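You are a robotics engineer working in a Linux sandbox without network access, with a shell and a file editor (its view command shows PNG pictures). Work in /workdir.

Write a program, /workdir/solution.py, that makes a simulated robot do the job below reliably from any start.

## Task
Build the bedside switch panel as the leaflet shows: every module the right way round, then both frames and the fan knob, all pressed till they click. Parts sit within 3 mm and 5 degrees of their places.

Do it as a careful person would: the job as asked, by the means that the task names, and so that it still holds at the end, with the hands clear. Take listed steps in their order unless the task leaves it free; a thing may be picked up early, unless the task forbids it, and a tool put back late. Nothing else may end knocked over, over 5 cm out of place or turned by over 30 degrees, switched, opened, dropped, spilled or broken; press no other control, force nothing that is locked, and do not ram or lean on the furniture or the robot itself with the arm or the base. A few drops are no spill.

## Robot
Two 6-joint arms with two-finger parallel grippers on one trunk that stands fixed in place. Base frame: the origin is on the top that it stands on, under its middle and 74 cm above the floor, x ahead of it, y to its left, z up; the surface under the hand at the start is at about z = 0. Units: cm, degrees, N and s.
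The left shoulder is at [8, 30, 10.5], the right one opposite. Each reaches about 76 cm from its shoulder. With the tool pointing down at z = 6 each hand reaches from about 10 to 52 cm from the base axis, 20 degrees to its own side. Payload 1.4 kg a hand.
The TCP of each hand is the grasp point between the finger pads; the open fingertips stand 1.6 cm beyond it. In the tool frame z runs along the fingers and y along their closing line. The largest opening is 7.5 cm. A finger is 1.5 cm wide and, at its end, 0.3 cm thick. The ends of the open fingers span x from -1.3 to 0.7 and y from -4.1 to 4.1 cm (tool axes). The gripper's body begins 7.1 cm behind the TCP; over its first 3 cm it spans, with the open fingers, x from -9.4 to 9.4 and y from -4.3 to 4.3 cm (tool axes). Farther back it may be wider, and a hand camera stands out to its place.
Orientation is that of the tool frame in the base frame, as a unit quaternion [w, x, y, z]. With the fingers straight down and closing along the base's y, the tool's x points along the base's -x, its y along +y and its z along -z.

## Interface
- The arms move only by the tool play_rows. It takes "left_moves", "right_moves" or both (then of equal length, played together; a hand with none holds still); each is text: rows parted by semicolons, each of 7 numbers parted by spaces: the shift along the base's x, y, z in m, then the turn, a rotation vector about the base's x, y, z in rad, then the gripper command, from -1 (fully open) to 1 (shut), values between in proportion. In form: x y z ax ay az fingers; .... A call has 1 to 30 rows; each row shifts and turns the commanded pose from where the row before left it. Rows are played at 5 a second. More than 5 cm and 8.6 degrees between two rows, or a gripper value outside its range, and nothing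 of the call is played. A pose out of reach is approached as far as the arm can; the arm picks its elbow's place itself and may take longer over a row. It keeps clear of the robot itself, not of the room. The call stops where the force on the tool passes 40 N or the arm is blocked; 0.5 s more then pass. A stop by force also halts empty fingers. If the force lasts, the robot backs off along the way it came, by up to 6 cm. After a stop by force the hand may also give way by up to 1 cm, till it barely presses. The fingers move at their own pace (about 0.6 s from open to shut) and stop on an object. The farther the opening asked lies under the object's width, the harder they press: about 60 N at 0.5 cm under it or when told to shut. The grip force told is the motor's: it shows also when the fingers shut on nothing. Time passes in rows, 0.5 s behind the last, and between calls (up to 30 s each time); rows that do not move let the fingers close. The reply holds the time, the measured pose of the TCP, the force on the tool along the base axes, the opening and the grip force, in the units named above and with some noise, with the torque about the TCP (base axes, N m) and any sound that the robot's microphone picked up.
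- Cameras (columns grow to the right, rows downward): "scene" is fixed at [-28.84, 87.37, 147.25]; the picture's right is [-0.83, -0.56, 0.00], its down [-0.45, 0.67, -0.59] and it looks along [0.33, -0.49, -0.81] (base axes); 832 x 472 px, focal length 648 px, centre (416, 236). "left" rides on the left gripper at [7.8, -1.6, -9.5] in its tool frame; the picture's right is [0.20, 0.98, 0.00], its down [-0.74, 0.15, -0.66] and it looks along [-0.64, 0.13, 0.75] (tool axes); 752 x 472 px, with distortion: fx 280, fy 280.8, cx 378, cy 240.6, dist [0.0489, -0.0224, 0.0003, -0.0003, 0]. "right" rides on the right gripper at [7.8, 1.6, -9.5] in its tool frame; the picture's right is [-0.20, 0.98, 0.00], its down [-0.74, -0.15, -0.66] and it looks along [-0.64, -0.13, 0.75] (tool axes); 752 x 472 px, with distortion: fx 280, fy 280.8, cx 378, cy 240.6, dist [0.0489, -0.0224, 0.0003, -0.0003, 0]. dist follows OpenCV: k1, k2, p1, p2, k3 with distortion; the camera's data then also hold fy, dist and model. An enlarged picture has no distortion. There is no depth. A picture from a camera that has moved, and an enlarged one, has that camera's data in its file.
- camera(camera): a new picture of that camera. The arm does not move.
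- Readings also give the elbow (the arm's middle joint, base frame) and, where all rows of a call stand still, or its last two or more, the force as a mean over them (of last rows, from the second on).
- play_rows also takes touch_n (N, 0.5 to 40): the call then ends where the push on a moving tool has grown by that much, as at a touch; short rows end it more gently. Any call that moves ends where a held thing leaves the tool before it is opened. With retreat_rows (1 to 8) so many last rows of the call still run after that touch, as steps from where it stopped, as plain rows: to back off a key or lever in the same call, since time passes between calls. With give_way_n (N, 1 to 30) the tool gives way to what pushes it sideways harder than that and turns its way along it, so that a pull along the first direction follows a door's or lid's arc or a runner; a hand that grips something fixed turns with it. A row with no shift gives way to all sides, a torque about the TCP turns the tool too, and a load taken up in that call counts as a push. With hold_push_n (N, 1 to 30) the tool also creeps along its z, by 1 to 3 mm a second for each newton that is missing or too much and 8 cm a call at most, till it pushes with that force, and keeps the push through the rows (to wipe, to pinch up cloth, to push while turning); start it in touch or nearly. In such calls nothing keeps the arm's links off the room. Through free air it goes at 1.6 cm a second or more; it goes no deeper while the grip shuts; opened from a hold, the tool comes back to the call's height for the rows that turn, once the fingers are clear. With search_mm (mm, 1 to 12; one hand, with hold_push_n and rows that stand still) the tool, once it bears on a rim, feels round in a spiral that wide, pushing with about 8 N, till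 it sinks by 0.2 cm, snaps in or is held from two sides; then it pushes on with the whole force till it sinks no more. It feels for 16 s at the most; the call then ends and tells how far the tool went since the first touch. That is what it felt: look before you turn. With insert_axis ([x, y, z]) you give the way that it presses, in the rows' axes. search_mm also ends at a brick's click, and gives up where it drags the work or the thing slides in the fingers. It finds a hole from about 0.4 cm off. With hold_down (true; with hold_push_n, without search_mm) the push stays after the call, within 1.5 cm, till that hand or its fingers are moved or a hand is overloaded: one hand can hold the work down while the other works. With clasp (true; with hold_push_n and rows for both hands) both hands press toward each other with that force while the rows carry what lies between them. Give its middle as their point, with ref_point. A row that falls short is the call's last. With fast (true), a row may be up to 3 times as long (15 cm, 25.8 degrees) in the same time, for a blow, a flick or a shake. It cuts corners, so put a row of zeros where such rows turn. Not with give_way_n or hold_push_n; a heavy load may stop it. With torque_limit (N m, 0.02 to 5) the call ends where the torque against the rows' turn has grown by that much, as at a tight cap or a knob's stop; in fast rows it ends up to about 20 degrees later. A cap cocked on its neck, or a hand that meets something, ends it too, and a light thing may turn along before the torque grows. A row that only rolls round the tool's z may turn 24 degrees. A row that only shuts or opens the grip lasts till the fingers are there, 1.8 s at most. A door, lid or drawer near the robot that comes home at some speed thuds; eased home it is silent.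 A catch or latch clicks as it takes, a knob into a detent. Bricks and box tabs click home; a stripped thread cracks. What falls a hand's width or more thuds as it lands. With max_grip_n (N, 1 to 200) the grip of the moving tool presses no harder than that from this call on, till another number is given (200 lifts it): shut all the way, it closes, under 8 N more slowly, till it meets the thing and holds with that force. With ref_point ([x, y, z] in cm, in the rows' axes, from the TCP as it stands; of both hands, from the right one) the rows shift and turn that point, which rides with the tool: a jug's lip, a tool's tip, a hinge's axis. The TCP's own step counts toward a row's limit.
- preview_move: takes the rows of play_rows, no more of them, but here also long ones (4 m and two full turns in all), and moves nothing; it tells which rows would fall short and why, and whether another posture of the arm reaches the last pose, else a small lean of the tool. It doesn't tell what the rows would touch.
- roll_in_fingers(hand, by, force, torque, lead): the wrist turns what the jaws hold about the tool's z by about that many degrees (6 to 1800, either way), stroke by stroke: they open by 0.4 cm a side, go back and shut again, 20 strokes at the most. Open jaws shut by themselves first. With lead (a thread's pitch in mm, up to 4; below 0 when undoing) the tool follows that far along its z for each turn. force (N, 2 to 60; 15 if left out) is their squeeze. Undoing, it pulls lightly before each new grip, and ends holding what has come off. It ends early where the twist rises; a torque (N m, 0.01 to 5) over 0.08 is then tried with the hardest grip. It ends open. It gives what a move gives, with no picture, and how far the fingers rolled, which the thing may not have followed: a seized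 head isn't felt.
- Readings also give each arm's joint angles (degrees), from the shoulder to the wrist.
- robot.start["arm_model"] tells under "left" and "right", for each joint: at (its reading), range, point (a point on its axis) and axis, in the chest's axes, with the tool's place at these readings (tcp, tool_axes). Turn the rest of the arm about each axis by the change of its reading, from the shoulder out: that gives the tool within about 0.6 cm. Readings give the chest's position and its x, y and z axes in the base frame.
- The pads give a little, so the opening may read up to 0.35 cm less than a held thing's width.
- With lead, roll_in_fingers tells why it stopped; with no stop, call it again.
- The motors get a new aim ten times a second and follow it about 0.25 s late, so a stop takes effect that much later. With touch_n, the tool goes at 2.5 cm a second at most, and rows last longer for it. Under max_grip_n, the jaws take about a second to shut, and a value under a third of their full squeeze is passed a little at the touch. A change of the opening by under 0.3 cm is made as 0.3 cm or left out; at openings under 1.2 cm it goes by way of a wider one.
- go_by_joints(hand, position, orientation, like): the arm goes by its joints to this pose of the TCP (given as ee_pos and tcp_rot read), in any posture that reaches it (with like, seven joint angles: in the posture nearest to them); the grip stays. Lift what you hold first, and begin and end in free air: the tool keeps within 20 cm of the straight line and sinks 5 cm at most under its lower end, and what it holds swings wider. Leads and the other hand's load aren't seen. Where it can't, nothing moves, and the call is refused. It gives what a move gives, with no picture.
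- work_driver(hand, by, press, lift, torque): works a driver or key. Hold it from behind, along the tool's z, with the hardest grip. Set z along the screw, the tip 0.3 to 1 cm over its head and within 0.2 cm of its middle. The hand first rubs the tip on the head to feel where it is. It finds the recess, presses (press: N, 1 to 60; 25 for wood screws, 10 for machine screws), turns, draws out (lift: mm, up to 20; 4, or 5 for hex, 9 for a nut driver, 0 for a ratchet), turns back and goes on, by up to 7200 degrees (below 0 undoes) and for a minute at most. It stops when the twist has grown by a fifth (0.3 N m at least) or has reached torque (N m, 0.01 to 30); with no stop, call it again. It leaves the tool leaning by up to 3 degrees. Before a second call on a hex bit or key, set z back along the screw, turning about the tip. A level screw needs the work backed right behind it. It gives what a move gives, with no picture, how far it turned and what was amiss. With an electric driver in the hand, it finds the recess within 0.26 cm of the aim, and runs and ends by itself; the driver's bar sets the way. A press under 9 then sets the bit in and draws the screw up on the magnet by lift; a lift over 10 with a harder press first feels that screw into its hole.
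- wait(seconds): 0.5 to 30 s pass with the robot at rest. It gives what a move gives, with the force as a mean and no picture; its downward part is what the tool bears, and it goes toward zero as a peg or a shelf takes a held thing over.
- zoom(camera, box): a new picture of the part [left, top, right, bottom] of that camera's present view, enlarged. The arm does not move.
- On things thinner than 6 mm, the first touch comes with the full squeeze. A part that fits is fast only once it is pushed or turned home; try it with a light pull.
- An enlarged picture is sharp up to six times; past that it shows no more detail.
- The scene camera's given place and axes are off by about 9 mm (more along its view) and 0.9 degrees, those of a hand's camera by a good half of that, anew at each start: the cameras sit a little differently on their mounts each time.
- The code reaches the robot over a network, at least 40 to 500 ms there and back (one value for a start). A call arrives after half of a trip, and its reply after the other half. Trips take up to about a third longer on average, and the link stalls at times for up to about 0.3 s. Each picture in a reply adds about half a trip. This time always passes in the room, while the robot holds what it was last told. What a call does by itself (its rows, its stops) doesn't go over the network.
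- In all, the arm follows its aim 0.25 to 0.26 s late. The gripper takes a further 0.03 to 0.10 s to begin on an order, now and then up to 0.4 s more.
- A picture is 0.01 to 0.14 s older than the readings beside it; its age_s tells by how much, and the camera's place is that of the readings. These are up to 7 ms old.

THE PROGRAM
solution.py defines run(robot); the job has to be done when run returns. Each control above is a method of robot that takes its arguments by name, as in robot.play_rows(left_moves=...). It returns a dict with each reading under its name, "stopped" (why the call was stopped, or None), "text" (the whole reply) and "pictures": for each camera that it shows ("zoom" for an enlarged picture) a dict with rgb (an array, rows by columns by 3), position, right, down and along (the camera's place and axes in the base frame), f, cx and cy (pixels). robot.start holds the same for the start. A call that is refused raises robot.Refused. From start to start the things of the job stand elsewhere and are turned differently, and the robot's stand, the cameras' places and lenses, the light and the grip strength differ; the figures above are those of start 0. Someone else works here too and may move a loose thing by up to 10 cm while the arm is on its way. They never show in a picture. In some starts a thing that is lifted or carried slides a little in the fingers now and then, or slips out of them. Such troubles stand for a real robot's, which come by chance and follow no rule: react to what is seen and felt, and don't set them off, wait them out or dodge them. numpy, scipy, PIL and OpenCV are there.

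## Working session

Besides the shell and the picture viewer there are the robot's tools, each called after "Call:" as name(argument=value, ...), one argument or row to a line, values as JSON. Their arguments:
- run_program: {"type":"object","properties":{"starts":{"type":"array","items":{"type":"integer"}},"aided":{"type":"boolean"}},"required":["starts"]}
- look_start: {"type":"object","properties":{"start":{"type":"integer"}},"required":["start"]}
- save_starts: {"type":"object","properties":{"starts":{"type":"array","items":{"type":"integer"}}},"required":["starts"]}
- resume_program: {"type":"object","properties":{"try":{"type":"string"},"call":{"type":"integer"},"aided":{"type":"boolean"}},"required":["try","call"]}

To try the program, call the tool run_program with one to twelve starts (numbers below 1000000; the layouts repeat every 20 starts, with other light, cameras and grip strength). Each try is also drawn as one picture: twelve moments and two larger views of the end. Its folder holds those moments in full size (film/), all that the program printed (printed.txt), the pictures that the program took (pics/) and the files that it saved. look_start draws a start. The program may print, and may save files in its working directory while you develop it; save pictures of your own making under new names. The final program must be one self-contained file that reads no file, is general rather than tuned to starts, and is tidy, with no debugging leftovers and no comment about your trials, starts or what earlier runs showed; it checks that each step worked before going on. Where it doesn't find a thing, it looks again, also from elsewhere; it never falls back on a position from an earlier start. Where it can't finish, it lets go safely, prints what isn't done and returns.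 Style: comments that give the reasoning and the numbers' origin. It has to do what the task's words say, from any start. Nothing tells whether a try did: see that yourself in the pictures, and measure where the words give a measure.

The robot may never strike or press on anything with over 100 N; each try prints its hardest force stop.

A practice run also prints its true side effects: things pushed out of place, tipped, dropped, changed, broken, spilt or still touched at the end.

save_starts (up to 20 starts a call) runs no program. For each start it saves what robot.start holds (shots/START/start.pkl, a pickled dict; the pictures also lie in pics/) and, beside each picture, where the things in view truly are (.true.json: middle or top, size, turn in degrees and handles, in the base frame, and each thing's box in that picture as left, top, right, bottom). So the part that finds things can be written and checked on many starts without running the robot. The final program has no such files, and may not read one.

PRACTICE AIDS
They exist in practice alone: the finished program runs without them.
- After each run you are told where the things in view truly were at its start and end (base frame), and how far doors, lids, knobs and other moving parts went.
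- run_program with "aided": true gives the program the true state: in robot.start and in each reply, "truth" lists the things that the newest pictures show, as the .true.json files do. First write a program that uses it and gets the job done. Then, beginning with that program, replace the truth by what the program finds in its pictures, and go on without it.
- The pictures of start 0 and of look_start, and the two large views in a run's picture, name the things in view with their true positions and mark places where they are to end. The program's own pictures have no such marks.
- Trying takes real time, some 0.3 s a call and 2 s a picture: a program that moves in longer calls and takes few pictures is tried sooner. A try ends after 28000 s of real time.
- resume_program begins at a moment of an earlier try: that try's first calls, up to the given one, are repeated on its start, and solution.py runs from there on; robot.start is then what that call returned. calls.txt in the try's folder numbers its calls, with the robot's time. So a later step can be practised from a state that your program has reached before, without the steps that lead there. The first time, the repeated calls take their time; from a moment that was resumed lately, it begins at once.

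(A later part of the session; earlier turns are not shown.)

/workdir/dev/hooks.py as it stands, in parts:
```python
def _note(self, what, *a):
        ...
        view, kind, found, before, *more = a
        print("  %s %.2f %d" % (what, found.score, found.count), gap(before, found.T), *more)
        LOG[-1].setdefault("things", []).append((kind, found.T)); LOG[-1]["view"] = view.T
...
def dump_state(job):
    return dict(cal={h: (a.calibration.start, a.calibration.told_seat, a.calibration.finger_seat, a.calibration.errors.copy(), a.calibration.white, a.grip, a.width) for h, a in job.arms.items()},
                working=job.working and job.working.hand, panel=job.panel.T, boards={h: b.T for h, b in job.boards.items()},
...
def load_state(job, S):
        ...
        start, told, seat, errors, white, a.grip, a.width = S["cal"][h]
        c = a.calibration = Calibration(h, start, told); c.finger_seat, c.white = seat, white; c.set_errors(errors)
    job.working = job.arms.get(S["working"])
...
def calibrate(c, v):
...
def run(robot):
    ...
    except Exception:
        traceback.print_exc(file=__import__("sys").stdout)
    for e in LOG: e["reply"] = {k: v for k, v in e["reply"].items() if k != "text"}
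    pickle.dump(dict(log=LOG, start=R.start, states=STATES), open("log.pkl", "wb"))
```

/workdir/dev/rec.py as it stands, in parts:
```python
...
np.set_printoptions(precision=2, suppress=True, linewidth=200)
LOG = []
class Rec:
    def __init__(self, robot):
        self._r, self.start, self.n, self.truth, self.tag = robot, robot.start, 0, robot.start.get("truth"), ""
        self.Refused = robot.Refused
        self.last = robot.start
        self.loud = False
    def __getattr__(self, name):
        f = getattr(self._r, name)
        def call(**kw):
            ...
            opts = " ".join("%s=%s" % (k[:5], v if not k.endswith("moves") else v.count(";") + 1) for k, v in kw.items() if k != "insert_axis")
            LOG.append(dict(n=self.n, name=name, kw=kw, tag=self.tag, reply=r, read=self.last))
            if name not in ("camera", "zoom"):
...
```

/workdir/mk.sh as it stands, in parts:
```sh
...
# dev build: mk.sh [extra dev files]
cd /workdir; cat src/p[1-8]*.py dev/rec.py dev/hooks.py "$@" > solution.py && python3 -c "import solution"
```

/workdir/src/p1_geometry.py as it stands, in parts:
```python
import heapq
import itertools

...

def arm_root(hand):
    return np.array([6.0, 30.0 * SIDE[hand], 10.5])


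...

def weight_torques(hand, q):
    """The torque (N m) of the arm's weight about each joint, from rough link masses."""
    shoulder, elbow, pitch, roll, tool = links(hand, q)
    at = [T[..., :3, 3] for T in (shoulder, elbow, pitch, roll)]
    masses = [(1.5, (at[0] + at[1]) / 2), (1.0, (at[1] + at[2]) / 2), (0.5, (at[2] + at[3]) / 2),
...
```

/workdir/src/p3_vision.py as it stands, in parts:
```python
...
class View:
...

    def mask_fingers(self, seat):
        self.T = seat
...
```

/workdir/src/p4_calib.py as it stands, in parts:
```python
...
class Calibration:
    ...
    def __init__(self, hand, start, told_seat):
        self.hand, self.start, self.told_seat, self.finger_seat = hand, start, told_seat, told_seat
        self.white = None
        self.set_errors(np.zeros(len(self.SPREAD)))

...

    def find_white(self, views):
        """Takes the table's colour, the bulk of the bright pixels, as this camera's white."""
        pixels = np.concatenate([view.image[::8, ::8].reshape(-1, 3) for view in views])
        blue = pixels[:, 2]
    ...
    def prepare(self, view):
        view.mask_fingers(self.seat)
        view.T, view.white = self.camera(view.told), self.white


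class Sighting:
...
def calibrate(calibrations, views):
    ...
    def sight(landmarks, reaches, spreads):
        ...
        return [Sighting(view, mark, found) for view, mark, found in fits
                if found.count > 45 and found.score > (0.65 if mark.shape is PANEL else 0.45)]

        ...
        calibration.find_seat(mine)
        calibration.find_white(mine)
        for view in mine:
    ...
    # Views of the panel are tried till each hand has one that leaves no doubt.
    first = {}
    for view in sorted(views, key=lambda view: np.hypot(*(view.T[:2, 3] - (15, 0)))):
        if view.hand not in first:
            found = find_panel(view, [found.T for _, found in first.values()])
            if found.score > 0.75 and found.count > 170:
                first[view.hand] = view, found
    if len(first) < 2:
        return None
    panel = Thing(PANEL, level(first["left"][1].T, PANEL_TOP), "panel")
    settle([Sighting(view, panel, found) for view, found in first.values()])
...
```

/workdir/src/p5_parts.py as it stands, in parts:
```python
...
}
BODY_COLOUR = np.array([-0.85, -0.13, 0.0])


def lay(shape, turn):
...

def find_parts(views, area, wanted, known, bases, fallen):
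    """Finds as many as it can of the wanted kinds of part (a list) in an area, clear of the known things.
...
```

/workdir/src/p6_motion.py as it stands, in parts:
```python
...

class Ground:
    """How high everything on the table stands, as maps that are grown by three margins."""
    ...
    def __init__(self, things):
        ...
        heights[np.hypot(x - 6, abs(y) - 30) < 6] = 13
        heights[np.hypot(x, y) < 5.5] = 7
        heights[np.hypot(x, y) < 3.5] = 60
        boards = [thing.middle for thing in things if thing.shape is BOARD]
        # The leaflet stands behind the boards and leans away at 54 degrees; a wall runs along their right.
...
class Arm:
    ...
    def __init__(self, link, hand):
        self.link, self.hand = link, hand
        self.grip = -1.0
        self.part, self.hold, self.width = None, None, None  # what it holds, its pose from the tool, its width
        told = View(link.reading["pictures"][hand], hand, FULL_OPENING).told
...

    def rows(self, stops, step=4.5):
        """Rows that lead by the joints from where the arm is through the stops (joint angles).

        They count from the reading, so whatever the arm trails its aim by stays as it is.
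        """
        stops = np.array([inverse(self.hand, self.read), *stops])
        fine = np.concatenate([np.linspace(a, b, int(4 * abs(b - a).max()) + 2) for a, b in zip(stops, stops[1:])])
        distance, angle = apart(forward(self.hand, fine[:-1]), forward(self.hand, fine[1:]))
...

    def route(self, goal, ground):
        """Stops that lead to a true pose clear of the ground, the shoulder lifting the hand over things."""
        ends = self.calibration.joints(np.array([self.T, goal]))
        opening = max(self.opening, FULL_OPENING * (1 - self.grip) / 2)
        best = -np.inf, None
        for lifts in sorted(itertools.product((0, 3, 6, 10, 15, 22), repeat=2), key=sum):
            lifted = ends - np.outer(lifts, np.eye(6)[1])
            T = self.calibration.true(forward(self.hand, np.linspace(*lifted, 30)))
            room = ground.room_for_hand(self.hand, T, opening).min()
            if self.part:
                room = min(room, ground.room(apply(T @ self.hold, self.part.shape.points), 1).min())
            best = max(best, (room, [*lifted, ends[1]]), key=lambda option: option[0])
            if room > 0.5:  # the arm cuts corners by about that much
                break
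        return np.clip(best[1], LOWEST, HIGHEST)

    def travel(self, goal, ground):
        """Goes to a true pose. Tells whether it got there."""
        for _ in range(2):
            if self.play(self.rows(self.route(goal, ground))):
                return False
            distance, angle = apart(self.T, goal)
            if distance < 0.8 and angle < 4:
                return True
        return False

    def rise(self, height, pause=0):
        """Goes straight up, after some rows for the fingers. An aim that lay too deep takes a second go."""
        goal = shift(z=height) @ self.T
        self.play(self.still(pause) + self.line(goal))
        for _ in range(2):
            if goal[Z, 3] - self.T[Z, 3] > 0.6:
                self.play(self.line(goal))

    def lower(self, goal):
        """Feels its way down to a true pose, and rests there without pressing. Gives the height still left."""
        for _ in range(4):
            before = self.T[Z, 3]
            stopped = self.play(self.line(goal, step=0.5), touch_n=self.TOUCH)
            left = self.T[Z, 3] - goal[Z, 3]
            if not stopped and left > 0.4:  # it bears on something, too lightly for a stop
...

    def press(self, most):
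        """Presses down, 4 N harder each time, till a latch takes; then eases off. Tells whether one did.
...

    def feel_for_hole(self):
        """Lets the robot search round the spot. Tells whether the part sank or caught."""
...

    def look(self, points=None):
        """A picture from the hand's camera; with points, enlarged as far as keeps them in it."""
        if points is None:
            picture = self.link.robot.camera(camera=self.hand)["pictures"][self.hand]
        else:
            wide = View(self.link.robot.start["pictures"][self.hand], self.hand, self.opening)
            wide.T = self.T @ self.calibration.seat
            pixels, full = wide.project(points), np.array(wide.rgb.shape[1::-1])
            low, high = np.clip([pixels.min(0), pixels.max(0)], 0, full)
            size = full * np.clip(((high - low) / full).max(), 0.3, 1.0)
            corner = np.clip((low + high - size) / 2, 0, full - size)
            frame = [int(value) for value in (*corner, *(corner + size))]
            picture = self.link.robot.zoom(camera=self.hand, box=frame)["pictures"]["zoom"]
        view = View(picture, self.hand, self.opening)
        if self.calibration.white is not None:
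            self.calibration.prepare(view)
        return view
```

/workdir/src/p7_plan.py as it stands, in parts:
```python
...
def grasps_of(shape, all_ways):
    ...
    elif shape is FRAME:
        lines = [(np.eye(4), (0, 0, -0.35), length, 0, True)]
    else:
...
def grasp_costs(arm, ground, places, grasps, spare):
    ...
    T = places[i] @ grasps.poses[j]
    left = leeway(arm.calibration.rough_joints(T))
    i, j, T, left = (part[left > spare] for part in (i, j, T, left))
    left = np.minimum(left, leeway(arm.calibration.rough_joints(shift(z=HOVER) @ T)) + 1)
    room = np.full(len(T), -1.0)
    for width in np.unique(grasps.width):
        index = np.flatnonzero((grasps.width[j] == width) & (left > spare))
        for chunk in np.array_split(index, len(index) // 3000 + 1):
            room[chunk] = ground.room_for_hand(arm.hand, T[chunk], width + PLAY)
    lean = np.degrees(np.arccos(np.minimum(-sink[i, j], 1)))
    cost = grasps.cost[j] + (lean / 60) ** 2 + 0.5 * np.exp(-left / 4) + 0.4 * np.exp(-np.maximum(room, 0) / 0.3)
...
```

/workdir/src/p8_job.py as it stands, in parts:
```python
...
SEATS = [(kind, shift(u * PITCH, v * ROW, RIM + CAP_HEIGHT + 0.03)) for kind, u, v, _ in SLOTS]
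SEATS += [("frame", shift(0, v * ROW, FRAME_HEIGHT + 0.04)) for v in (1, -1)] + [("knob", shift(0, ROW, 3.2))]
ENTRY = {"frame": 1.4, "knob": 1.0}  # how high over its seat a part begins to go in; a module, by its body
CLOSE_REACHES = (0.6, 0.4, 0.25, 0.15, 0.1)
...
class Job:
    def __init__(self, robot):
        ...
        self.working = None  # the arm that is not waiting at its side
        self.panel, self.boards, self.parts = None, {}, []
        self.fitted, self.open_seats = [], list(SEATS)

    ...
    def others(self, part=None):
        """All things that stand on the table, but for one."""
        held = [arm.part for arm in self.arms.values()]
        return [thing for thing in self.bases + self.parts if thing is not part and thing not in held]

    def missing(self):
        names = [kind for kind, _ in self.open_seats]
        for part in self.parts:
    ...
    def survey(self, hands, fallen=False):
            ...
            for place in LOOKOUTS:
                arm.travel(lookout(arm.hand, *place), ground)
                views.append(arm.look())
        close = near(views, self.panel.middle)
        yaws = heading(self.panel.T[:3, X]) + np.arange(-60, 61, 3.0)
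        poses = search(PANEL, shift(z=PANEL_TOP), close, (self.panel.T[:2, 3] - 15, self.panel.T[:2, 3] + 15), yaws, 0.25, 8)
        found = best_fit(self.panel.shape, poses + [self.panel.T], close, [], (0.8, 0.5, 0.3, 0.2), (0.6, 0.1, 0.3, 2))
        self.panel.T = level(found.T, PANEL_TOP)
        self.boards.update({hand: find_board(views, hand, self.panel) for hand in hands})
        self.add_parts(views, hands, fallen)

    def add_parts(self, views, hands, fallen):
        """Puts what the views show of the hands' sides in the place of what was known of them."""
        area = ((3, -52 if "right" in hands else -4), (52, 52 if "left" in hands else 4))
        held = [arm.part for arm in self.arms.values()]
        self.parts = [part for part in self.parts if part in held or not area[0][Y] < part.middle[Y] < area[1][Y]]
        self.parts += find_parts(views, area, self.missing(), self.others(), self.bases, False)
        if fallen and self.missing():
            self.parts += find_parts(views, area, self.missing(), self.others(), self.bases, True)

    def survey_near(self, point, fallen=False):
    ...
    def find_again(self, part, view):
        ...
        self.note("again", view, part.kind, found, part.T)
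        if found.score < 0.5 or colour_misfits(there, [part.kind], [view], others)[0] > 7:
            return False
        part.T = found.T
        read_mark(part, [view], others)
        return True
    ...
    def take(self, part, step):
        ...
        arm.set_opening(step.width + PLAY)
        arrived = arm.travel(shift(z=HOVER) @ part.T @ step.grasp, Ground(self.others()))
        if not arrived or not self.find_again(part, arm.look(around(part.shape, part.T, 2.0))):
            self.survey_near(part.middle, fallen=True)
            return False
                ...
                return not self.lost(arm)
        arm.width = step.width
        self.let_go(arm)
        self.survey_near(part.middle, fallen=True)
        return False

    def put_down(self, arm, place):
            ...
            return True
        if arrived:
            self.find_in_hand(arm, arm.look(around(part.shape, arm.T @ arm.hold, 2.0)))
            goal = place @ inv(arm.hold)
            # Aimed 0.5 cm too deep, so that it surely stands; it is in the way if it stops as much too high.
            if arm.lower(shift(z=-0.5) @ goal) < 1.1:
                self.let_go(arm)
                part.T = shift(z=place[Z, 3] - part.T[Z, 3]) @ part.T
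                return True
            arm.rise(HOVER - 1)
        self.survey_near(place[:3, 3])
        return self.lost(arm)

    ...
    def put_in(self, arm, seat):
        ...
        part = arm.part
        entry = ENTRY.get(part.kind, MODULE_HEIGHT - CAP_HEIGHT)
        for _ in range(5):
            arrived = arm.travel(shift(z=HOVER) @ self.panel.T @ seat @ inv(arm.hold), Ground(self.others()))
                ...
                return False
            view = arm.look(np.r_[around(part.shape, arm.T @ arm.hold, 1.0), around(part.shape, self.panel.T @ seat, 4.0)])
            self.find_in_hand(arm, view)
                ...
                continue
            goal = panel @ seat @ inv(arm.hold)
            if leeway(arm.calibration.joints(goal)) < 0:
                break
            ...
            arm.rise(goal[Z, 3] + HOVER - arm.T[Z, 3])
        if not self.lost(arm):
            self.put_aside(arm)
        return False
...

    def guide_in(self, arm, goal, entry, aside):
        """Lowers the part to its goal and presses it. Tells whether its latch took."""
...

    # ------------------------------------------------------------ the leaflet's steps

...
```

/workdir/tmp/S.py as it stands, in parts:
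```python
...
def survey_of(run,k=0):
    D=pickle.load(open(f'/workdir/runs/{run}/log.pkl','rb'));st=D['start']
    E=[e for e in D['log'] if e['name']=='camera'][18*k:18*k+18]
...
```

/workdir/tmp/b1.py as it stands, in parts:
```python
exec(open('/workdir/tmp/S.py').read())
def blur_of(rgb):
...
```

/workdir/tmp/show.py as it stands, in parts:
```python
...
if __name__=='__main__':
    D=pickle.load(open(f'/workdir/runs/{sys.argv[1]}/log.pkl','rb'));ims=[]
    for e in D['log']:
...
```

View /workdir/tmp/a.png

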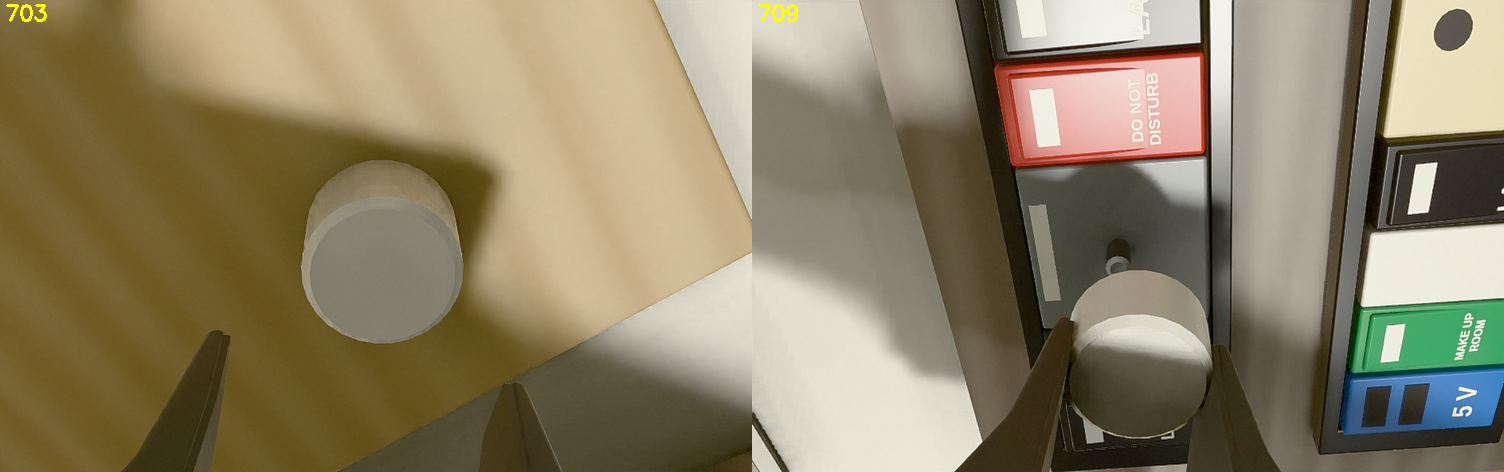

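```bash
cd /workdir && cp -r src src_013 && python3 - <<'EOF'
import re
def sub(f,a,b,n=1):
    s=open(f).read();assert s.count(a)>=1,(f,a);open(f,'w').write(s.replace(a,b) if n==0 else s.replace(a,b,n))
sub('src/p1_geometry.py','import heapq\n','')
sub('src/p1_geometry.py','''def weight_torques(hand, q):
    """The torque (N m) of the arm's weight about each joint, from rough link masses."""
    shoulder, elbow, pitch, roll, tool = links(hand, q)
''','''def give(hand, q, force):
    """How many degrees each joint's aim has to lie off for the tool to exert a force (N)."""
    moved = (forward(hand, q + 0.01 * np.eye(6)) - forward(hand, q))[:, :3, 3] / 100  # metres
    return np.degrees(moved @ force / np.radians(0.01) / STIFFNESS)


def weight_torques(hand, q):
    """The torque (N m) of the arm's weight about each joint, from rough link masses."""
    shoulder, elbow, pitch, roll, tool = links(hand, q)
''')
sub('src/p1_geometry.py','''

def arm_root''','''STIFFNESS = np.array([80.0, 80.0, 80.0, 10.0, 10.0, 10.0])  # N m a radian, measured by pressing on the panel


def arm_root''')
sub('src/p1_geometry.py','118.0])\nSTIFF','118.0])\nSTIFF') if False else None

# ---- sharpening
sub('src/p3_vision.py','''    def mask_fingers(self, seat):''','''    def blur(self):
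        """The lens's blur in pixels, by how much a further blur of 1.5 flattens the strongest steps."""
        light = self.image.mean(-1) ** 2
        fine, coarse = (np.hypot(*np.gradient(image)) for image in (light, cv2.GaussianBlur(light, (0, 0), 1.5)))
        steps = (coarse > np.percentile(coarse, 98)) & (fine >= 0.9 * cv2.dilate(fine, np.ones((3, 3))))
        return 1.5 / np.sqrt(np.median(fine[steps] / coarse[steps]) ** 2 - 1)

    def sharpen(self, blur):
        """Makes a soft picture about as crisp as the sharpest cameras' 0.68 pixels, so that scores compare."""
        detail = self.image - cv2.GaussianBlur(self.image, (0, 0), 1)
        self.image = np.maximum(self.image + 2.5 * max(float(blur) ** 2 - 0.68 ** 2, 0) * detail, 0.7 * self.image)

    def mask_fingers(self, seat):''')
sub('src/p4_calib.py','        self.white = None\n','        self.white, self.blur = None, None\n')
sub('src/p4_calib.py','''    def find_white(self, views):
        """Takes the table's colour, the bulk of the bright pixels, as this camera's white."""
''','''    def find_tone(self, views):
        """Measures the camera's blur, and takes the table's colour, the bulk of the bright pixels, as its white."""
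        self.blur = np.median([view.blur() for view in views])
''')
sub('src/p4_calib.py','calibration.find_white(mine)','calibration.find_tone(mine)')
sub('src/p4_calib.py','''        view.mask_fingers(self.seat)
''','''        view.sharpen(self.blur)
        view.mask_fingers(self.seat)
''')
sub('src/p4_calib.py','(0.65 if mark.shape is PANEL else 0.45)','(0.55 if mark.shape is PANEL else 0.45)')
sub('src/p4_calib.py','''    first = {}
    for view in sorted(views, key=lambda view: np.hypot(*(view.T[:2, 3] - (15, 0)))):
        if view.hand not in first:
            found = find_panel(view, [found.T for _, found in first.values()])
            if found.score > 0.75 and found.count > 170:
                first[view.hand] = view, found
    if len(first) < 2:
        return None
''','''    first, best = {}, dict.fromkeys(SIDE, 0.55)
    for view in sorted(views, key=lambda view: np.hypot(*(view.T[:2, 3] - (15, 0)))):
        if best[view.hand] < 0.78:
            found = find_panel(view, [found.T for _, found in first.values()])
            if found.score > best[view.hand] and found.count > 170:
                first[view.hand], best[view.hand] = (view, found), found.score
    if len(first) < 2:
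        return None
''')
# a repeated first survey must start from raw pictures
sub('src/p6_motion.py','''        view = View(picture, self.hand, self.opening)
        if self.calibration.white is not None:
            self.calibration.prepare(view)
        return view
''','''        view = View(picture, self.hand, self.opening)
        self.calibration.prepare(view)
        return view
''')
sub('src/p6_motion.py','''    def look(self, points=None):
        """A picture from the hand's camera; with points, enlarged as far as keeps them in it."""
        if points is None:
            picture = self.link.robot.camera(camera=self.hand)["pictures"][self.hand]
        else:
            wide = View(self.link.robot.start["pictures"][self.hand], self.hand, self.opening)
            wide.T = self.T @ self.calibration.seat
            pixels, full = wide.project(points), np.array(wide.rgb.shape[1::-1])
            low, high = np.clip([pixels.min(0), pixels.max(0)], 0, full)
            size = full * np.clip(((high - low) / full).max(), 0.3, 1.0)
            corner = np.clip((low + high - size) / 2, 0, full - size)
            frame = [int(value) for value in (*corner, *(corner + size))]
            picture = self.link.robot.zoom(camera=self.hand, box=frame)["pictures"]["zoom"]
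        view = View(picture, self.hand, self.opening)
        self.calibration.prepare(view)
        return view
''','''    def look(self):
        """The whole picture of the hand's camera, as it comes."""
        return View(self.link.robot.camera(camera=self.hand)["pictures"][self.hand], self.hand, self.opening)

    def look_at(self, points):
        """A calibrated picture, enlarged as far as keeps the points in it."""
        wide = View(self.link.robot.start["pictures"][self.hand], self.hand, self.opening)
        wide.T = self.T @ self.calibration.seat
        pixels, full = wide.project(points), np.array(wide.rgb.shape[1::-1])
        low, high = np.clip([pixels.min(0), pixels.max(0)], 0, full)
        size = full * np.clip(((high - low) / full).max(), 0.3, 1.0)
        corner = np.clip((low + high - size) / 2, 0, full - size)
        frame = [int(value) for value in (*corner, *(corner + size))]
        picture = self.link.robot.zoom(camera=self.hand, box=frame)["pictures"]["zoom"]
        return self.calibration.prepare(View(picture, self.hand, self.opening))
''')
sub('src/p4_calib.py','''        view.T, view.white = self.camera(view.told), self.white
''','''        view.T, view.white = self.camera(view.told), self.white
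        return view
''')

# ---- self-collision
sub('src/p6_motion.py','''class Ground:''','''def room_from_robot(hand, q):
    """How far the hand stays out of the zones that the robot keeps it from, at joint angles as read.

    The zones are capsules (two ends and a radius) fitted to what preview_move refuses, with a cm to spare.
    """
    shoulder, elbow, pitch, roll, tool = (T.astype(np.float32) for T in links(hand, q))
    body = np.concatenate(both_fingers(np.array([(0, 0, TIP), (-4.6, 0.6, -2.6), (-9.6, 1.3, -6.3), (-4.5, 1.3, -6.3),
                                                 (0.7, 1.3, -6.3), (-9.6, -2.0, -7.5)]), 6.0))
    camera = hand_points(0)[2][1::3] * [1, SIDE[hand], 1]
    points = np.concatenate([apply(tool, np.r_[body, camera].astype(np.float32)),
                             np.stack([pitch, roll], -3)[..., :3, 3]], -2)
    slim = np.r_[np.zeros(len(body)), np.full(len(camera), 2.4), 0, 0]
    capsules = [(shoulder[..., None, :3, 3], elbow[..., None, :3, 3], 7.6), ((-3.6, 0, 0), (-3.6, 0, 60), 11.5)]
    capsules += [((6, y, 0), (6, y, 10.5), 8.0) for y in (30, -30)] + [((6, y - 7, 0), (6, y + 7, 0), 8.0) for y in (30, -30)]
    room = np.inf
    for a, b, radius in capsules:
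        offset, axis = points - np.float32(a), np.float32(b) - np.float32(a)
        along = np.clip((offset * axis).sum(-1) / (axis ** 2).sum(-1), 0, 1)[..., None]
        room = np.minimum(room, (np.linalg.norm(offset - along * axis, axis=-1) + slim).min(-1) - radius)
    return room


class Ground:''')
sub('src/p6_motion.py','''        heights[np.hypot(x, y) < 5.5] = 7
        heights[np.hypot(x, y) < 3.5] = 60
''','''        heights[np.hypot(x + 3.6, y) < 7] = 60
''')
s=open('src/p6_motion.py').read()
a=s.index('    def route(self, goal, ground):');b=s.index('    def rise(')
s=s[:a]+'''    def route(self, goal, ground):
        """Stops that lead to a true pose, the shoulder or the elbow lifting the hand over things on its way."""
        ends = self.calibration.joints(np.array([self.T, goal]))
        opening = max(self.opening, FULL_OPENING * (1 - self.grip) / 2)
        lifts = [(0, 0), (3, 0), (6, 0), (0, 8), (10, 0), (16, 0), (0, 18), (14, 14)]
        best = np.inf, None
        for pair in sorted(itertools.product(lifts, repeat=2), key=np.sum):
            lifted = np.clip(ends - np.pad(pair, ((0, 0), (1, 3))), LOWEST, HIGHEST)
            q = np.r_[np.linspace(*lifted, 30), np.linspace(ends, lifted, 4)[1:3].reshape(-1, 6)]
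            T = self.calibration.true(forward(self.hand, q))
            room = np.minimum(ground.room_for_hand(self.hand, T, opening), room_from_robot(self.hand, q) + 0.5)
            if self.part:
                room = np.minimum(room, ground.room(apply(T @ self.hold, self.part.shape.points), 1))
            lack = np.square(np.maximum(0.5 - room, 0)).sum()  # the arm cuts corners by about 0.5 cm
            best = min(best, (lack, [*lifted, ends[1]]), key=lambda option: option[0])
            if lack == 0:
                break
        return np.clip(best[1], LOWEST, HIGHEST)

    def travel(self, goal, ground):
        """Goes to a true pose. Tells whether it got there."""
        for _ in range(2):
            before = inverse(self.hand, self.read)
            stops = self.route(goal, ground)
            if self.play(self.rows(stops)):
                # It goes back a little of the way that it came, so as not to start from against something.
                here = inverse(self.hand, self.read)
                back = (before if abs(here - before).max() < abs(stops[0] - before).max() + 1 else stops[0]) - here
                self.play(self.rows([here + back * min(1, 12 / (abs(back).max() + 1e-6))]))
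                break
            distance, angle = apart(self.T, goal)
            if distance < 0.8 and angle < 4:
                return True
        self.bar(goal)
        return False

    def bar(self, T):
        """Notes a true pose that did not work out, so that the next plan tries another."""
        self.barred.append(self.calibration.rough_joints(T))

'''+s[b:]
a=s.index('    def press(self, most):');b=s.index('    def feel_for_hole(')
s=s[:a]+'''    def press(self, goal, entry, aside):
        """Brings a part down from just over its entry, and presses it ever harder till its latch takes.

        The joints are springs, so a force is set by how far each joint's aim lies off. Aimed like that the
        tool stays straight; simply aimed deeper it would tip, and lever the part out of its latch.
        """
        def height():
            return self.T[Z, 3] - goal[Z, 3]

        def push(offset, force):
            nonlocal aim
            if aim is not None:
                q = self.calibration.joints(shift(*offset) @ goal)
                q += give(self.hand, q, force * self.downward())
                aim = None if self.play(self.rows([q], 0.6, aim)) else q  # a stop eases off by itself

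        aim = inverse(self.hand, self.read)
        if height() > entry - 0.7:
            push((entry - 1.1) * UP, 0)
        if height() < entry - 0.45:  # it is not on the rim
            # Caps stand closer together than their bodies fit the slots, so a cap keeps to the free side.
            push(0.15 * aside - 0.2 * UP, 0)
            for force in range(8, 33, 4):
                before, was_latched = height(), self.link.latched()
                push(0.1 * aside + before * UP, force)
                # Modules snap in at 9 to 15 N. Short of its seat, more force would not help a part.
                stuck = force >= 16 and height() > 0.45 and before - height() < 0.15
                if stuck or self.link.latched() and (force >= 16 or not was_latched) or not self.holds:
                    break
        # A latch lets go if the part is lifted by 0.15 cm, so some of the push stays till the fingers open.
        push(height() * UP, 2.5 * self.link.latched())
        return height()

    def regrip(self, higher):
        """Takes a part that stands in its seat anew, a little higher up."""
        place = self.T @ self.hold
        self.set_opening(self.width + 0.6)
        self.play(self.still(2) + self.line(shift(z=higher) @ self.T))
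        self.set_opening(0)
        self.play(self.still(2))
        self.hold = inv(self.T) @ place

'''+s[b:]
s=s.replace('''    def rows(self, stops, step=4.5):
        """Rows that lead by the joints from where the arm is through the stops (joint angles).

        They count from the reading, so whatever the arm trails its aim by stays as it is.
        """
        stops = np.array([inverse(self.hand, self.read), *stops])
''','''    def rows(self, stops, step=4.5, aim=None):
        """Rows that lead by the joints through the stops (joint angles).

        Unless the present aim is given they count from the reading, so what the arm trails by stays as it is.
        """
        stops = np.array([inverse(self.hand, self.read) if aim is None else aim, *stops])
''')
s=s.replace('''        self.grip = -1.0
''','''        self.grip, self.barred = -1.0, []
''')
open('src/p6_motion.py','w').write(s)

sub('src/p7_plan.py','''    left = leeway(arm.calibration.rough_joints(T))
    i, j, T, left = (part[left > spare] for part in (i, j, T, left))
    left = np.minimum(left, leeway(arm.calibration.rough_joints(shift(z=HOVER) @ T)) + 1)
    room = np.full(len(T), -1.0)
    for width in np.unique(grasps.width):
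        index = np.flatnonzero((grasps.width[j] == width) & (left > spare))
        for chunk in np.array_split(index, len(index) // 3000 + 1):
            room[chunk] = ground.room_for_hand(arm.hand, T[chunk], width + PLAY)
''','''    q = arm.calibration.rough_joints(T)
    reached = leeway(q) > spare
    i, j, T, q = (part[reached] for part in (i, j, T, q))
    both = np.array([q, arm.calibration.rough_joints(shift(z=HOVER) @ T)])
    left = (leeway(both) + [[0], [1]]).min(0)
    for barred in arm.barred:
        left[(abs(both - barred).max(-1) < 7).any(0)] = 0
    room = np.full(len(T), -1.0)
    for width in np.unique(grasps.width):
        index = np.flatnonzero((grasps.width[j] == width) & (left > spare))
        for chunk in np.array_split(index, len(index) // 3000 + 1):
            room[chunk] = ground.room_for_hand(arm.hand, T[chunk], width + PLAY)
            chunk = chunk[room[chunk] > 0]
            room[chunk] = np.minimum(room[chunk], room_from_robot(arm.hand, both[:, chunk]).min(0))
''')
sub('src/p7_plan.py','(0, 0, -0.35), length','(0, 0, -0.2), length')
EOF
cat > tmp/c8.py <<'EOF'
exec(open('/workdir/tmp/L.py').read())
FREE,HIT=pickle.load(open('/workdir/tmp/selfcol.pkl','rb'))
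h,f=room_from_robot('left',HIT),room_from_robot('left',FREE)
print(np.percentile(h,[5,50,90,97,99,100]),(h>0).sum(),(f<0).mean())
for i in np.argsort(-h)[:6]: print(HIT[i].round(0),forward('left',HIT[i])[:3,3].round(0),h[i].round(1))
print([float(room_from_robot('left',inverse('left',lookout('left',*p))).round(1)) for p in LOOKOUTS+[WAITING]])
EOF
python3 tmp/c8.py; sed -n 88,97p src/p1_geometry.py
```

```text
[-7.87 -1.78 -0.64 -0.23  0.06  0.97] 4 0.10395607592175114
[-74. -41.  66.  23.  22. -21.] [17. 10.  5.] 1.0
[-81.  53. -37.  42.  26. -34.] [ 20. -26.   4.] 0.5
[-48. -44.  46.  76. -30.  50.] [ 9. 19. 11.] 0.3
[-86.  39. -11.  58.  22.  93.] [ 19. -14.   4.] 0.1
[ -54.  -28.   59.   56.  -14. -102.] [ 9. 12.  4.] -0.1
[-57. -49.  47.  65. -27.  39.] [ 9. 15. 12.] -0.1
[10.9, 9.3, 9.5, 14.8, 11.4, 9.1, 7.5, 10.3, 11.0, 3.9]
HIGHEST = np.array([148.0, 118.0, 85.0, 88.0, 88.0, 118.0])
STIFFNESS = np.array([80.0, 80.0, 80.0, 10.0, 10.0, 10.0])  # N m a radian, measured by pressing on the panel


def arm_root(hand):
    return np.array([6.0, 30.0 * SIDE[hand], 10.5])


def links(hand, q):
    """The poses of shoulder, elbow, the two wrist joints and the tool at the joint angles q."""
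```

```bash
cd /workdir && python3 - <<'EOF'
def sub(f,a,b,n=1):
    s=open(f).read();assert s.count(a)>=1,(f,a);open(f,'w').write(s.replace(a,b) if n==0 else s.replace(a,b,n))
f='src/p5_parts.py'
s=open(f).read();a=s.index('def find_parts(')
s=s[:a]+'''def candidates(views, area, wanted, known, bases, fallen):
    """Things in an area that may be of the wanted kinds (a list), each with its merit.

    With `fallen` it also tries the ways and places in which only a part that fell would lie.
    """
    for shape in (FRAME, SOCKET, SINGLE, KNOB):
        names = sorted({name for name in wanted if np.array_equal(KINDS[name].shape.boxes[0], shape.boxes[0])})
        floors = [REST_TOP] * (shape is FRAME) + [0, BOARD_TOP] * (fallen or shape is not FRAME) + [PANEL_TOP] * fallen
        for turn, floor in itertools.product(ways_to_lie(shape, fallen) if names else (), floors):
            span = 360 if abs(turn[Z, Z]) < 0.5 else {SOCKET: 90, KNOB: 1}.get(shape, 180)
            yaws = np.arange(0, span, 15 / shape.radius)  # steps that move its corners by a quarter of a cm
            tries = 5 + 2 * sum(map(wanted.count, names))
            for T in search(shape, shift(z=floor) @ lay(shape, turn), views, area, yaws, 0.15, 120):
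                thing = Thing(shape, T)
                close = near(views, thing.middle, 36)
                if (not close or floor not in (REST_TOP, *floor_at(apply(T, shape.corners), bases))
                        or any(overlap(thing, other) for other in known)
                        or colour_misfits(thing, names, close, known).min() > 7):
                    continue
                thing.T = refit(shape, T, close, known, bases, (0.5, 0.3, 0.2), 0.3, 4).T
                score = agreement(thing, close, known)
                for name, misfit in zip(names, colour_misfits(thing, names, close, known)):
                    yield score - 0.04 * misfit, Thing(KINDS[name].shape, thing.T, name)
                tries -= 1
                if not tries:
                    break


def find_parts(views, hands, wanted, known, bases, fallen, refuted):
    """Finds as many as it can of the wanted kinds of part on these hands' sides, clear of the known things.

    A find counts for less each time that a close look has refuted one like it.
    """
    def doubts(part):
        return sum(other.kind == part.kind and np.linalg.norm(other.middle - part.middle) < 0.7
                   and other.T[:3, Z] @ part.T[:3, Z] > 0.95 for other in refuted)

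    options = [(merit - 0.12 * doubts(part), part) for hand in hands
               for merit, part in candidates(views, SIDES_OF_TABLE[hand], wanted, known, bases, fallen)]
    parts, wanted = [], list(wanted)
    for merit, part in sorted(options, key=lambda option: -option[0]):
        # Parts reach 0.45 to 0.75; grain, shadows and other things' edges about 0.25.
        if merit > 0.32 and part.kind in wanted and not any(overlap(part, other) for other in parts):
            wanted.remove(part.kind)
            part.merit = merit
            parts.append(part)
    for part in parts:
        read_mark(part, near(views, part.middle, 36), [other for other in parts + known if other is not part])
    return parts
'''
s=s.replace('''BODY_COLOUR = np.array([-0.85, -0.13, 0.0])
''','''BODY_COLOUR = np.array([-0.85, -0.13, 0.0])
SIDES_OF_TABLE = {"left": ((2, -4), (54, 54)), "right": ((2, -54), (54, 4))}  # as far as the arms can take things
''')
open(f,'w').write(s)

f='src/p8_job.py'
sub(f,'shift(0, ROW, 3.2))]','shift(0, ROW, 3.1))]')
sub(f,'ENTRY = {"frame": 1.4, "knob": 1.0}','ENTRY = {"frame": 1.4, "knob": 1.1}')
sub(f,'''        self.panel, self.boards, self.parts = None, {}, []
''','''        self.panel, self.boards, self.parts, self.refuted = None, {}, [], []
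''')
sub(f,'''                arm.travel(lookout(arm.hand, *place), ground)
                views.append(arm.look())
        close = near(views, self.panel.middle)
        yaws = heading(self.panel.T[:3, X]) + np.arange(-60, 61, 3.0)
        poses = search(PANEL, shift(z=PANEL_TOP), close, (self.panel.T[:2, 3] - 15, self.panel.T[:2, 3] + 15), yaws, 0.25, 8)
        found = best_fit(self.panel.shape, poses + [self.panel.T], close, [], (0.8, 0.5, 0.3, 0.2), (0.6, 0.1, 0.3, 2))
        self.panel.T = level(found.T, PANEL_TOP)
        self.boards.update({hand: find_board(views, hand, self.panel) for hand in hands})
        self.add_parts(views, hands, fallen)
''','''                arm.travel(lookout(arm.hand, *place), ground)
                views.append(arm.calibration.prepare(arm.look()))
        area = self.panel.T[:2, 3] - 15, self.panel.T[:2, 3] + 15
        yaws = heading(self.panel.T[:3, X]) + np.arange(-60, 61, 3.0)
        poses = search(PANEL, shift(z=PANEL_TOP), views, area, yaws, 0.25, 8) + [self.panel.T]
        found = best_fit(self.panel.shape, poses, near(views, self.panel.middle), [], (0.8, 0.5, 0.3, 0.2), (0.6, 0.1, 0.3, 2))
        if found.score > 0.35:
            self.panel.T = level(found.T, PANEL_TOP)
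        self.boards.update({hand: find_board(views, hand, self.panel) for hand in hands})
        self.add_parts(views, hands, fallen)
''')
sub(f,'''        area = ((3, -52 if "right" in hands else -4), (52, 52 if "left" in hands else 4))
        held = [arm.part for arm in self.arms.values()]
        self.parts = [part for part in self.parts if part in held or not area[0][Y] < part.middle[Y] < area[1][Y]]
        self.parts += find_parts(views, area, self.missing(), self.others(), self.bases, False)
        if fallen and self.missing():
            self.parts += find_parts(views, area, self.missing(), self.others(), self.bases, True)
''','''        held = [arm.part for arm in self.arms.values()]
        self.parts = [part for part in self.parts if part in held or all(part.middle[Y] * SIDE[hand] < -3 for hand in hands)]
        for all_ways in {False, fallen}:
            self.parts += find_parts(views, hands, self.missing(), self.others(), self.bases, all_ways, self.refuted)
''')
sub(f,'for all_ways in {False, fallen}:','for all_ways in (False, True)[:1 + fallen]:')
sub(f,'''        if found.score < 0.5 or colour_misfits(there, [part.kind], [view], others)[0] > 7:
            return False
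''','''        if found.score < 0.5 or colour_misfits(there, [part.kind], [view], others)[0] > 7:
            self.refuted.append(part)
            return False
''')
sub(f,'''        arrived = arm.travel(shift(z=HOVER) @ part.T @ step.grasp, Ground(self.others()))
        if not arrived or not self.find_again(part, arm.look(around(part.shape, part.T, 2.0))):
''','''        if not arm.travel(shift(z=HOVER) @ part.T @ step.grasp, Ground(self.others())):
            return False
        if not self.find_again(part, arm.look_at(around(part.shape, part.T, 2.0))):
''')
sub(f,'''        arm.width = step.width
        self.let_go(arm)
''','''        arm.width = step.width
        arm.bar(goal)
        self.let_go(arm)
''')
sub(f,'''        if arrived:
            self.find_in_hand(arm, arm.look(around(part.shape, arm.T @ arm.hold, 2.0)))
            goal = place @ inv(arm.hold)
            # Aimed 0.5 cm too deep, so that it surely stands; it is in the way if it stops as much too high.
            if arm.lower(shift(z=-0.5) @ goal) < 1.1:
                self.let_go(arm)
                part.T = shift(z=place[Z, 3] - part.T[Z, 3]) @ part.T
                return True
            arm.rise(HOVER - 1)
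        self.survey_near(place[:3, 3])
''','''        if not arrived:
            return False
        self.find_in_hand(arm, arm.look_at(around(part.shape, arm.T @ arm.hold, 2.0)))
        goal = place @ inv(arm.hold)
        # Aimed 0.5 cm too deep, so that it surely stands; something is in the way if it stops as much too high.
        if arm.lower(shift(z=-0.5) @ goal) < 1.1:
            self.let_go(arm)
            part.T = shift(z=place[Z, 3] - part.T[Z, 3]) @ part.T
            return True
        arm.bar(goal)
        arm.rise(HOVER - 1)
        self.survey_near(place[:3, 3])
''')
sub(f,'''        entry = ENTRY.get(part.kind, MODULE_HEIGHT - CAP_HEIGHT)
        for _ in range(5):''','''        for _ in range(5):''')
sub(f,'arm.look(np.r_[around','arm.look_at(np.r_[around')
s=open(f).read()
a=s.index('            goal = panel @ seat @ inv(arm.hold)\n');b=s.index('        if not self.lost(arm):\n            self.put_aside(arm)')
s=s[:a]+'''            if leeway(arm.calibration.joints(panel @ seat @ inv(arm.hold))) < 0:
                break
            if self.guide_in(arm, panel @ seat, panel[:3, X] * self.free_side(seat)):
                self.let_go(arm)
                part.T = self.panel.T @ seat
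                return self.link.latched()  # if it came loose again, it stands in its seat to be taken anew
            arm.rise((panel @ seat)[Z, 3] + HOVER - (arm.T @ arm.hold)[Z, 3])
'''+s[b:]
a=s.index('    def guide_in(');b=s.index('    # ------------------------------------------------------------ the leaflet')
s=s[:a]+'''    def guide_in(self, arm, place, aside):
        """Lowers the part to its place and presses it. Tells whether its latch took."""
        entry = ENTRY.get(arm.part.kind, MODULE_HEIGHT - CAP_HEIGHT)
        goal = place @ inv(arm.hold)
        # The joints trail their aims by a millimetre or two. Coming down in stages, each stage makes good
        # what the last one fell short by.
        self.link.sounds = ""
        for over in (1.0, 0.6, 0.4, 0.3):
            arm.play(arm.line(shift(z=entry + over) @ goal))
            self.note("off", gap(place, arm.T @ arm.hold))
            if over < 1 and np.hypot(*gap(place, arm.T @ arm.hold)[:2]) < 0.07:
                break
        regripped = False
        for _ in range(4):
            height = arm.press(place @ inv(arm.hold), entry, aside)
            self.note("off", gap(place, arm.T @ arm.hold))
            if self.link.latched() or not arm.holds:
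                break
            if height > 0.45:
                if not arm.feel_for_hole():
                    break
            elif regripped:
                break
            else:  # down, yet no click: the fingertips may bear on the panel
                arm.regrip(0.2)
                regripped = True
        return self.link.latched()

'''+s[b:]
open(f,'w').write(s)

# dev logging
s=open('dev/rec.py').read()
s=s.replace('''LOG = []
''','''LOG = []
_out = open("dev.txt", "w", buffering=1); _print = print
def print(*a, **k): _print(*a, file=_out)
def _light(r):
    r = {k: v for k, v in r.items() if k != "text" or "heard" in r}
    if r.get("pictures"): r["pictures"] = {c: {k: v for k, v in p.items() if k != "rgb"} for c, p in r["pictures"].items()}
    return r
''').replace('reply=r, read=self.last','reply=_light(r), read=_light(self.last)')
open('dev/rec.py','w').write(s)
s=open('dev/hooks.py').read()
s=s.replace('''    for e in LOG: e["reply"] = {k: v for k, v in e["reply"].items() if k != "text"}
''','''    print("CPU %.0f" % time.process_time())
''').replace('traceback.print_exc(file=__import__("sys").stdout)','traceback.print_exc(file=_out); _print("CRASH")')
s=s.replace('a.calibration.white, a.grip','(a.calibration.white, a.calibration.blur), a.grip').replace('c.finger_seat, c.white = seat, white','c.finger_seat, (c.white, c.blur) = seat, white')
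s=s.replace("gap(before, found.T), *more)","gap(before, found.T), *[np.array(m) for m in more])").replace('print("  %s %.2f %d" % (what, found.score, found.count)','print("  #%d %s %.2f %d" % (R.n, what, found.score, found.count)')
open('dev/hooks.py','w').write(s)
s=open('tmp/L.py').read()
s+='''
def loadrun(run):
    from PIL import Image
    D=pickle.load(open(f'/workdir/runs/{run}/log.pkl','rb'))
    class P(dict):
        def __missing__(s,k):
            if k=='rgb': return np.array(Image.open(s['file']).convert('RGB'))
            raise KeyError(k)
    for e in D['log']:
        for c,p in list((e['reply'].get('pictures') or {}).items()):
            e['reply']['pictures'][c]=P(p,file=f"/workdir/runs/{run}/pics/{e['n']:03d}_{c}.png")
    return D
'''
s=s.replace('find_white','find_tone');open('tmp/L.py','w').write(s)
for f in ('tmp/show.py','tmp/S.py'):
    s=open(f).read().replace("pickle.load(open(f'/workdir/runs/{sys.argv[1]}/log.pkl','rb'))","loadrun(sys.argv[1])").replace("pickle.load(open(f'/workdir/runs/{run}/log.pkl','rb'))","loadrun(run)");open(f,'w').write(s)
EOF
./mk.sh; rm -f dev.txt; export OMP_NUM_THREADS=1; cat > tmp/c9.py <<'EOF'
exec(open('/workdir/tmp/S.py').read())
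for run,k in (('013_start2',0),('013_start2',1),('013_start2',2),('013_start0',0),('013_start4',0)):
    V,cal,E=survey_of(run,k);t=time.process_time();B=calibrate(cal,V);m,ag=calibrate.info
    P=find_parts(V,SIDE,[k for k,_ in SEATS],B,B,False,[]) if B else []
    print(run,[ag.count(h) for h in SIDE],B and B[0].T[:2,3],len(P),' '.join('%s%.2f'%(p.kind[:2],p.merit) for p in P),'%.0fs'%(time.process_time()-t))
EOF
python3 tmp/c9.py; cat tmp/t11.py
```

```text
013_start2 [6, 6] [36.23 -1.32] 13 so0.73 bl0.71 pr0.68 la0.67 se0.63 kn0.62 la0.60 la0.60 fr0.58 ch0.58 la0.58 fr0.56 re0.53 18s
013_start2 [6, 6] [36.25 -1.32] 13 so0.74 bl0.71 pr0.68 la0.68 la0.66 se0.64 kn0.62 ch0.59 la0.59 fr0.58 re0.57 fr0.57 la0.56 19s
013_start2 [6, 6] [36.26 -1.3 ] 13 so0.74 bl0.73 pr0.69 la0.64 se0.64 kn0.63 fr0.60 ch0.60 la0.59 la0.58 la0.57 re0.57 fr0.56 18s
013_start0 [6, 5] [33.11  4.68] 12 bl0.70 pr0.64 so0.64 la0.61 la0.59 fr0.56 se0.52 la0.51 re0.50 la0.49 fr0.44 kn0.41 18s
013_start4 [5, 5] [33.99 -2.21] 13 pr0.72 so0.71 bl0.70 ch0.67 la0.65 la0.58 re0.58 se0.55 la0.52 fr0.49 fr0.49 la0.47 kn0.47 19s
exec(open('/workdir/tmp/L.py').read());use('t10')
class FA:
    def __init__(s,h,c): s.hand,s.calibration=h,c
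KIND={'lamp switch':'lamp','fan regulator':'regulator','privacy switch':'privacy','charger module':'charger','service switch':'service','blank module':'blank','socket module':'socket','cover frame':'frame','fan knob':'knob'}
if __name__=='__main__':
  for s in STARTS:
    V,cal,M=setup(s);P=truth_things(V);arms=[FA(h,cal[h]) for h in SIDE];t0=time.time()
    for p in P: p.kind=KIND[p.kind]
    jobs=[(k,shift(u*PITCH,v*ROW,1.2)) for k,u,v,w in SLOTS]+[('frame',shift(0,v*ROW,1.0)) for v in (1,-1)]+[('knob',shift(0,ROW,3.1))]
    todo=list(P);out=[];n=0
    for k,g in jobs:
        G=M[0].T@g;goals=[G@spin(Z,a) for a in {'blank':(0,180),'frame':(0,180),'knob':range(0,360,15)}.get(k,(0,))]
        c=[p for p in todo if p.kind==k]
        if not c: continue
        p=min(c,key=lambda p:np.linalg.norm(p.middle-G[:3,3]));todo.remove(p);txt=k[:3]+':'
        for it in range(6):
            gr=Ground([o for o in M+P if o is not p]);st=plan(arms,gr,p,goals)
            if st is None: st=plan(arms,gr,p,goals,True);txt+='*'
            if st is None: txt+='FAIL';p.T=G;break
            ln=lambda T:np.degrees(np.arctan2(-T[2,0],-T[2,2]))
            txt+='%s(%d,%d)'%(st.arm.hand[0],round(ln(p.T@st.grasp)),round(ln(st.place@st.grasp)))+('' if st.last else '@%d,%d '%tuple(st.place[:2,3]));p.T=st.place;n+=1
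            if st.last: break
        out.append(txt)
    print(s,n,'%.0fs'%(time.time()-t0),' | '.join(out))
```

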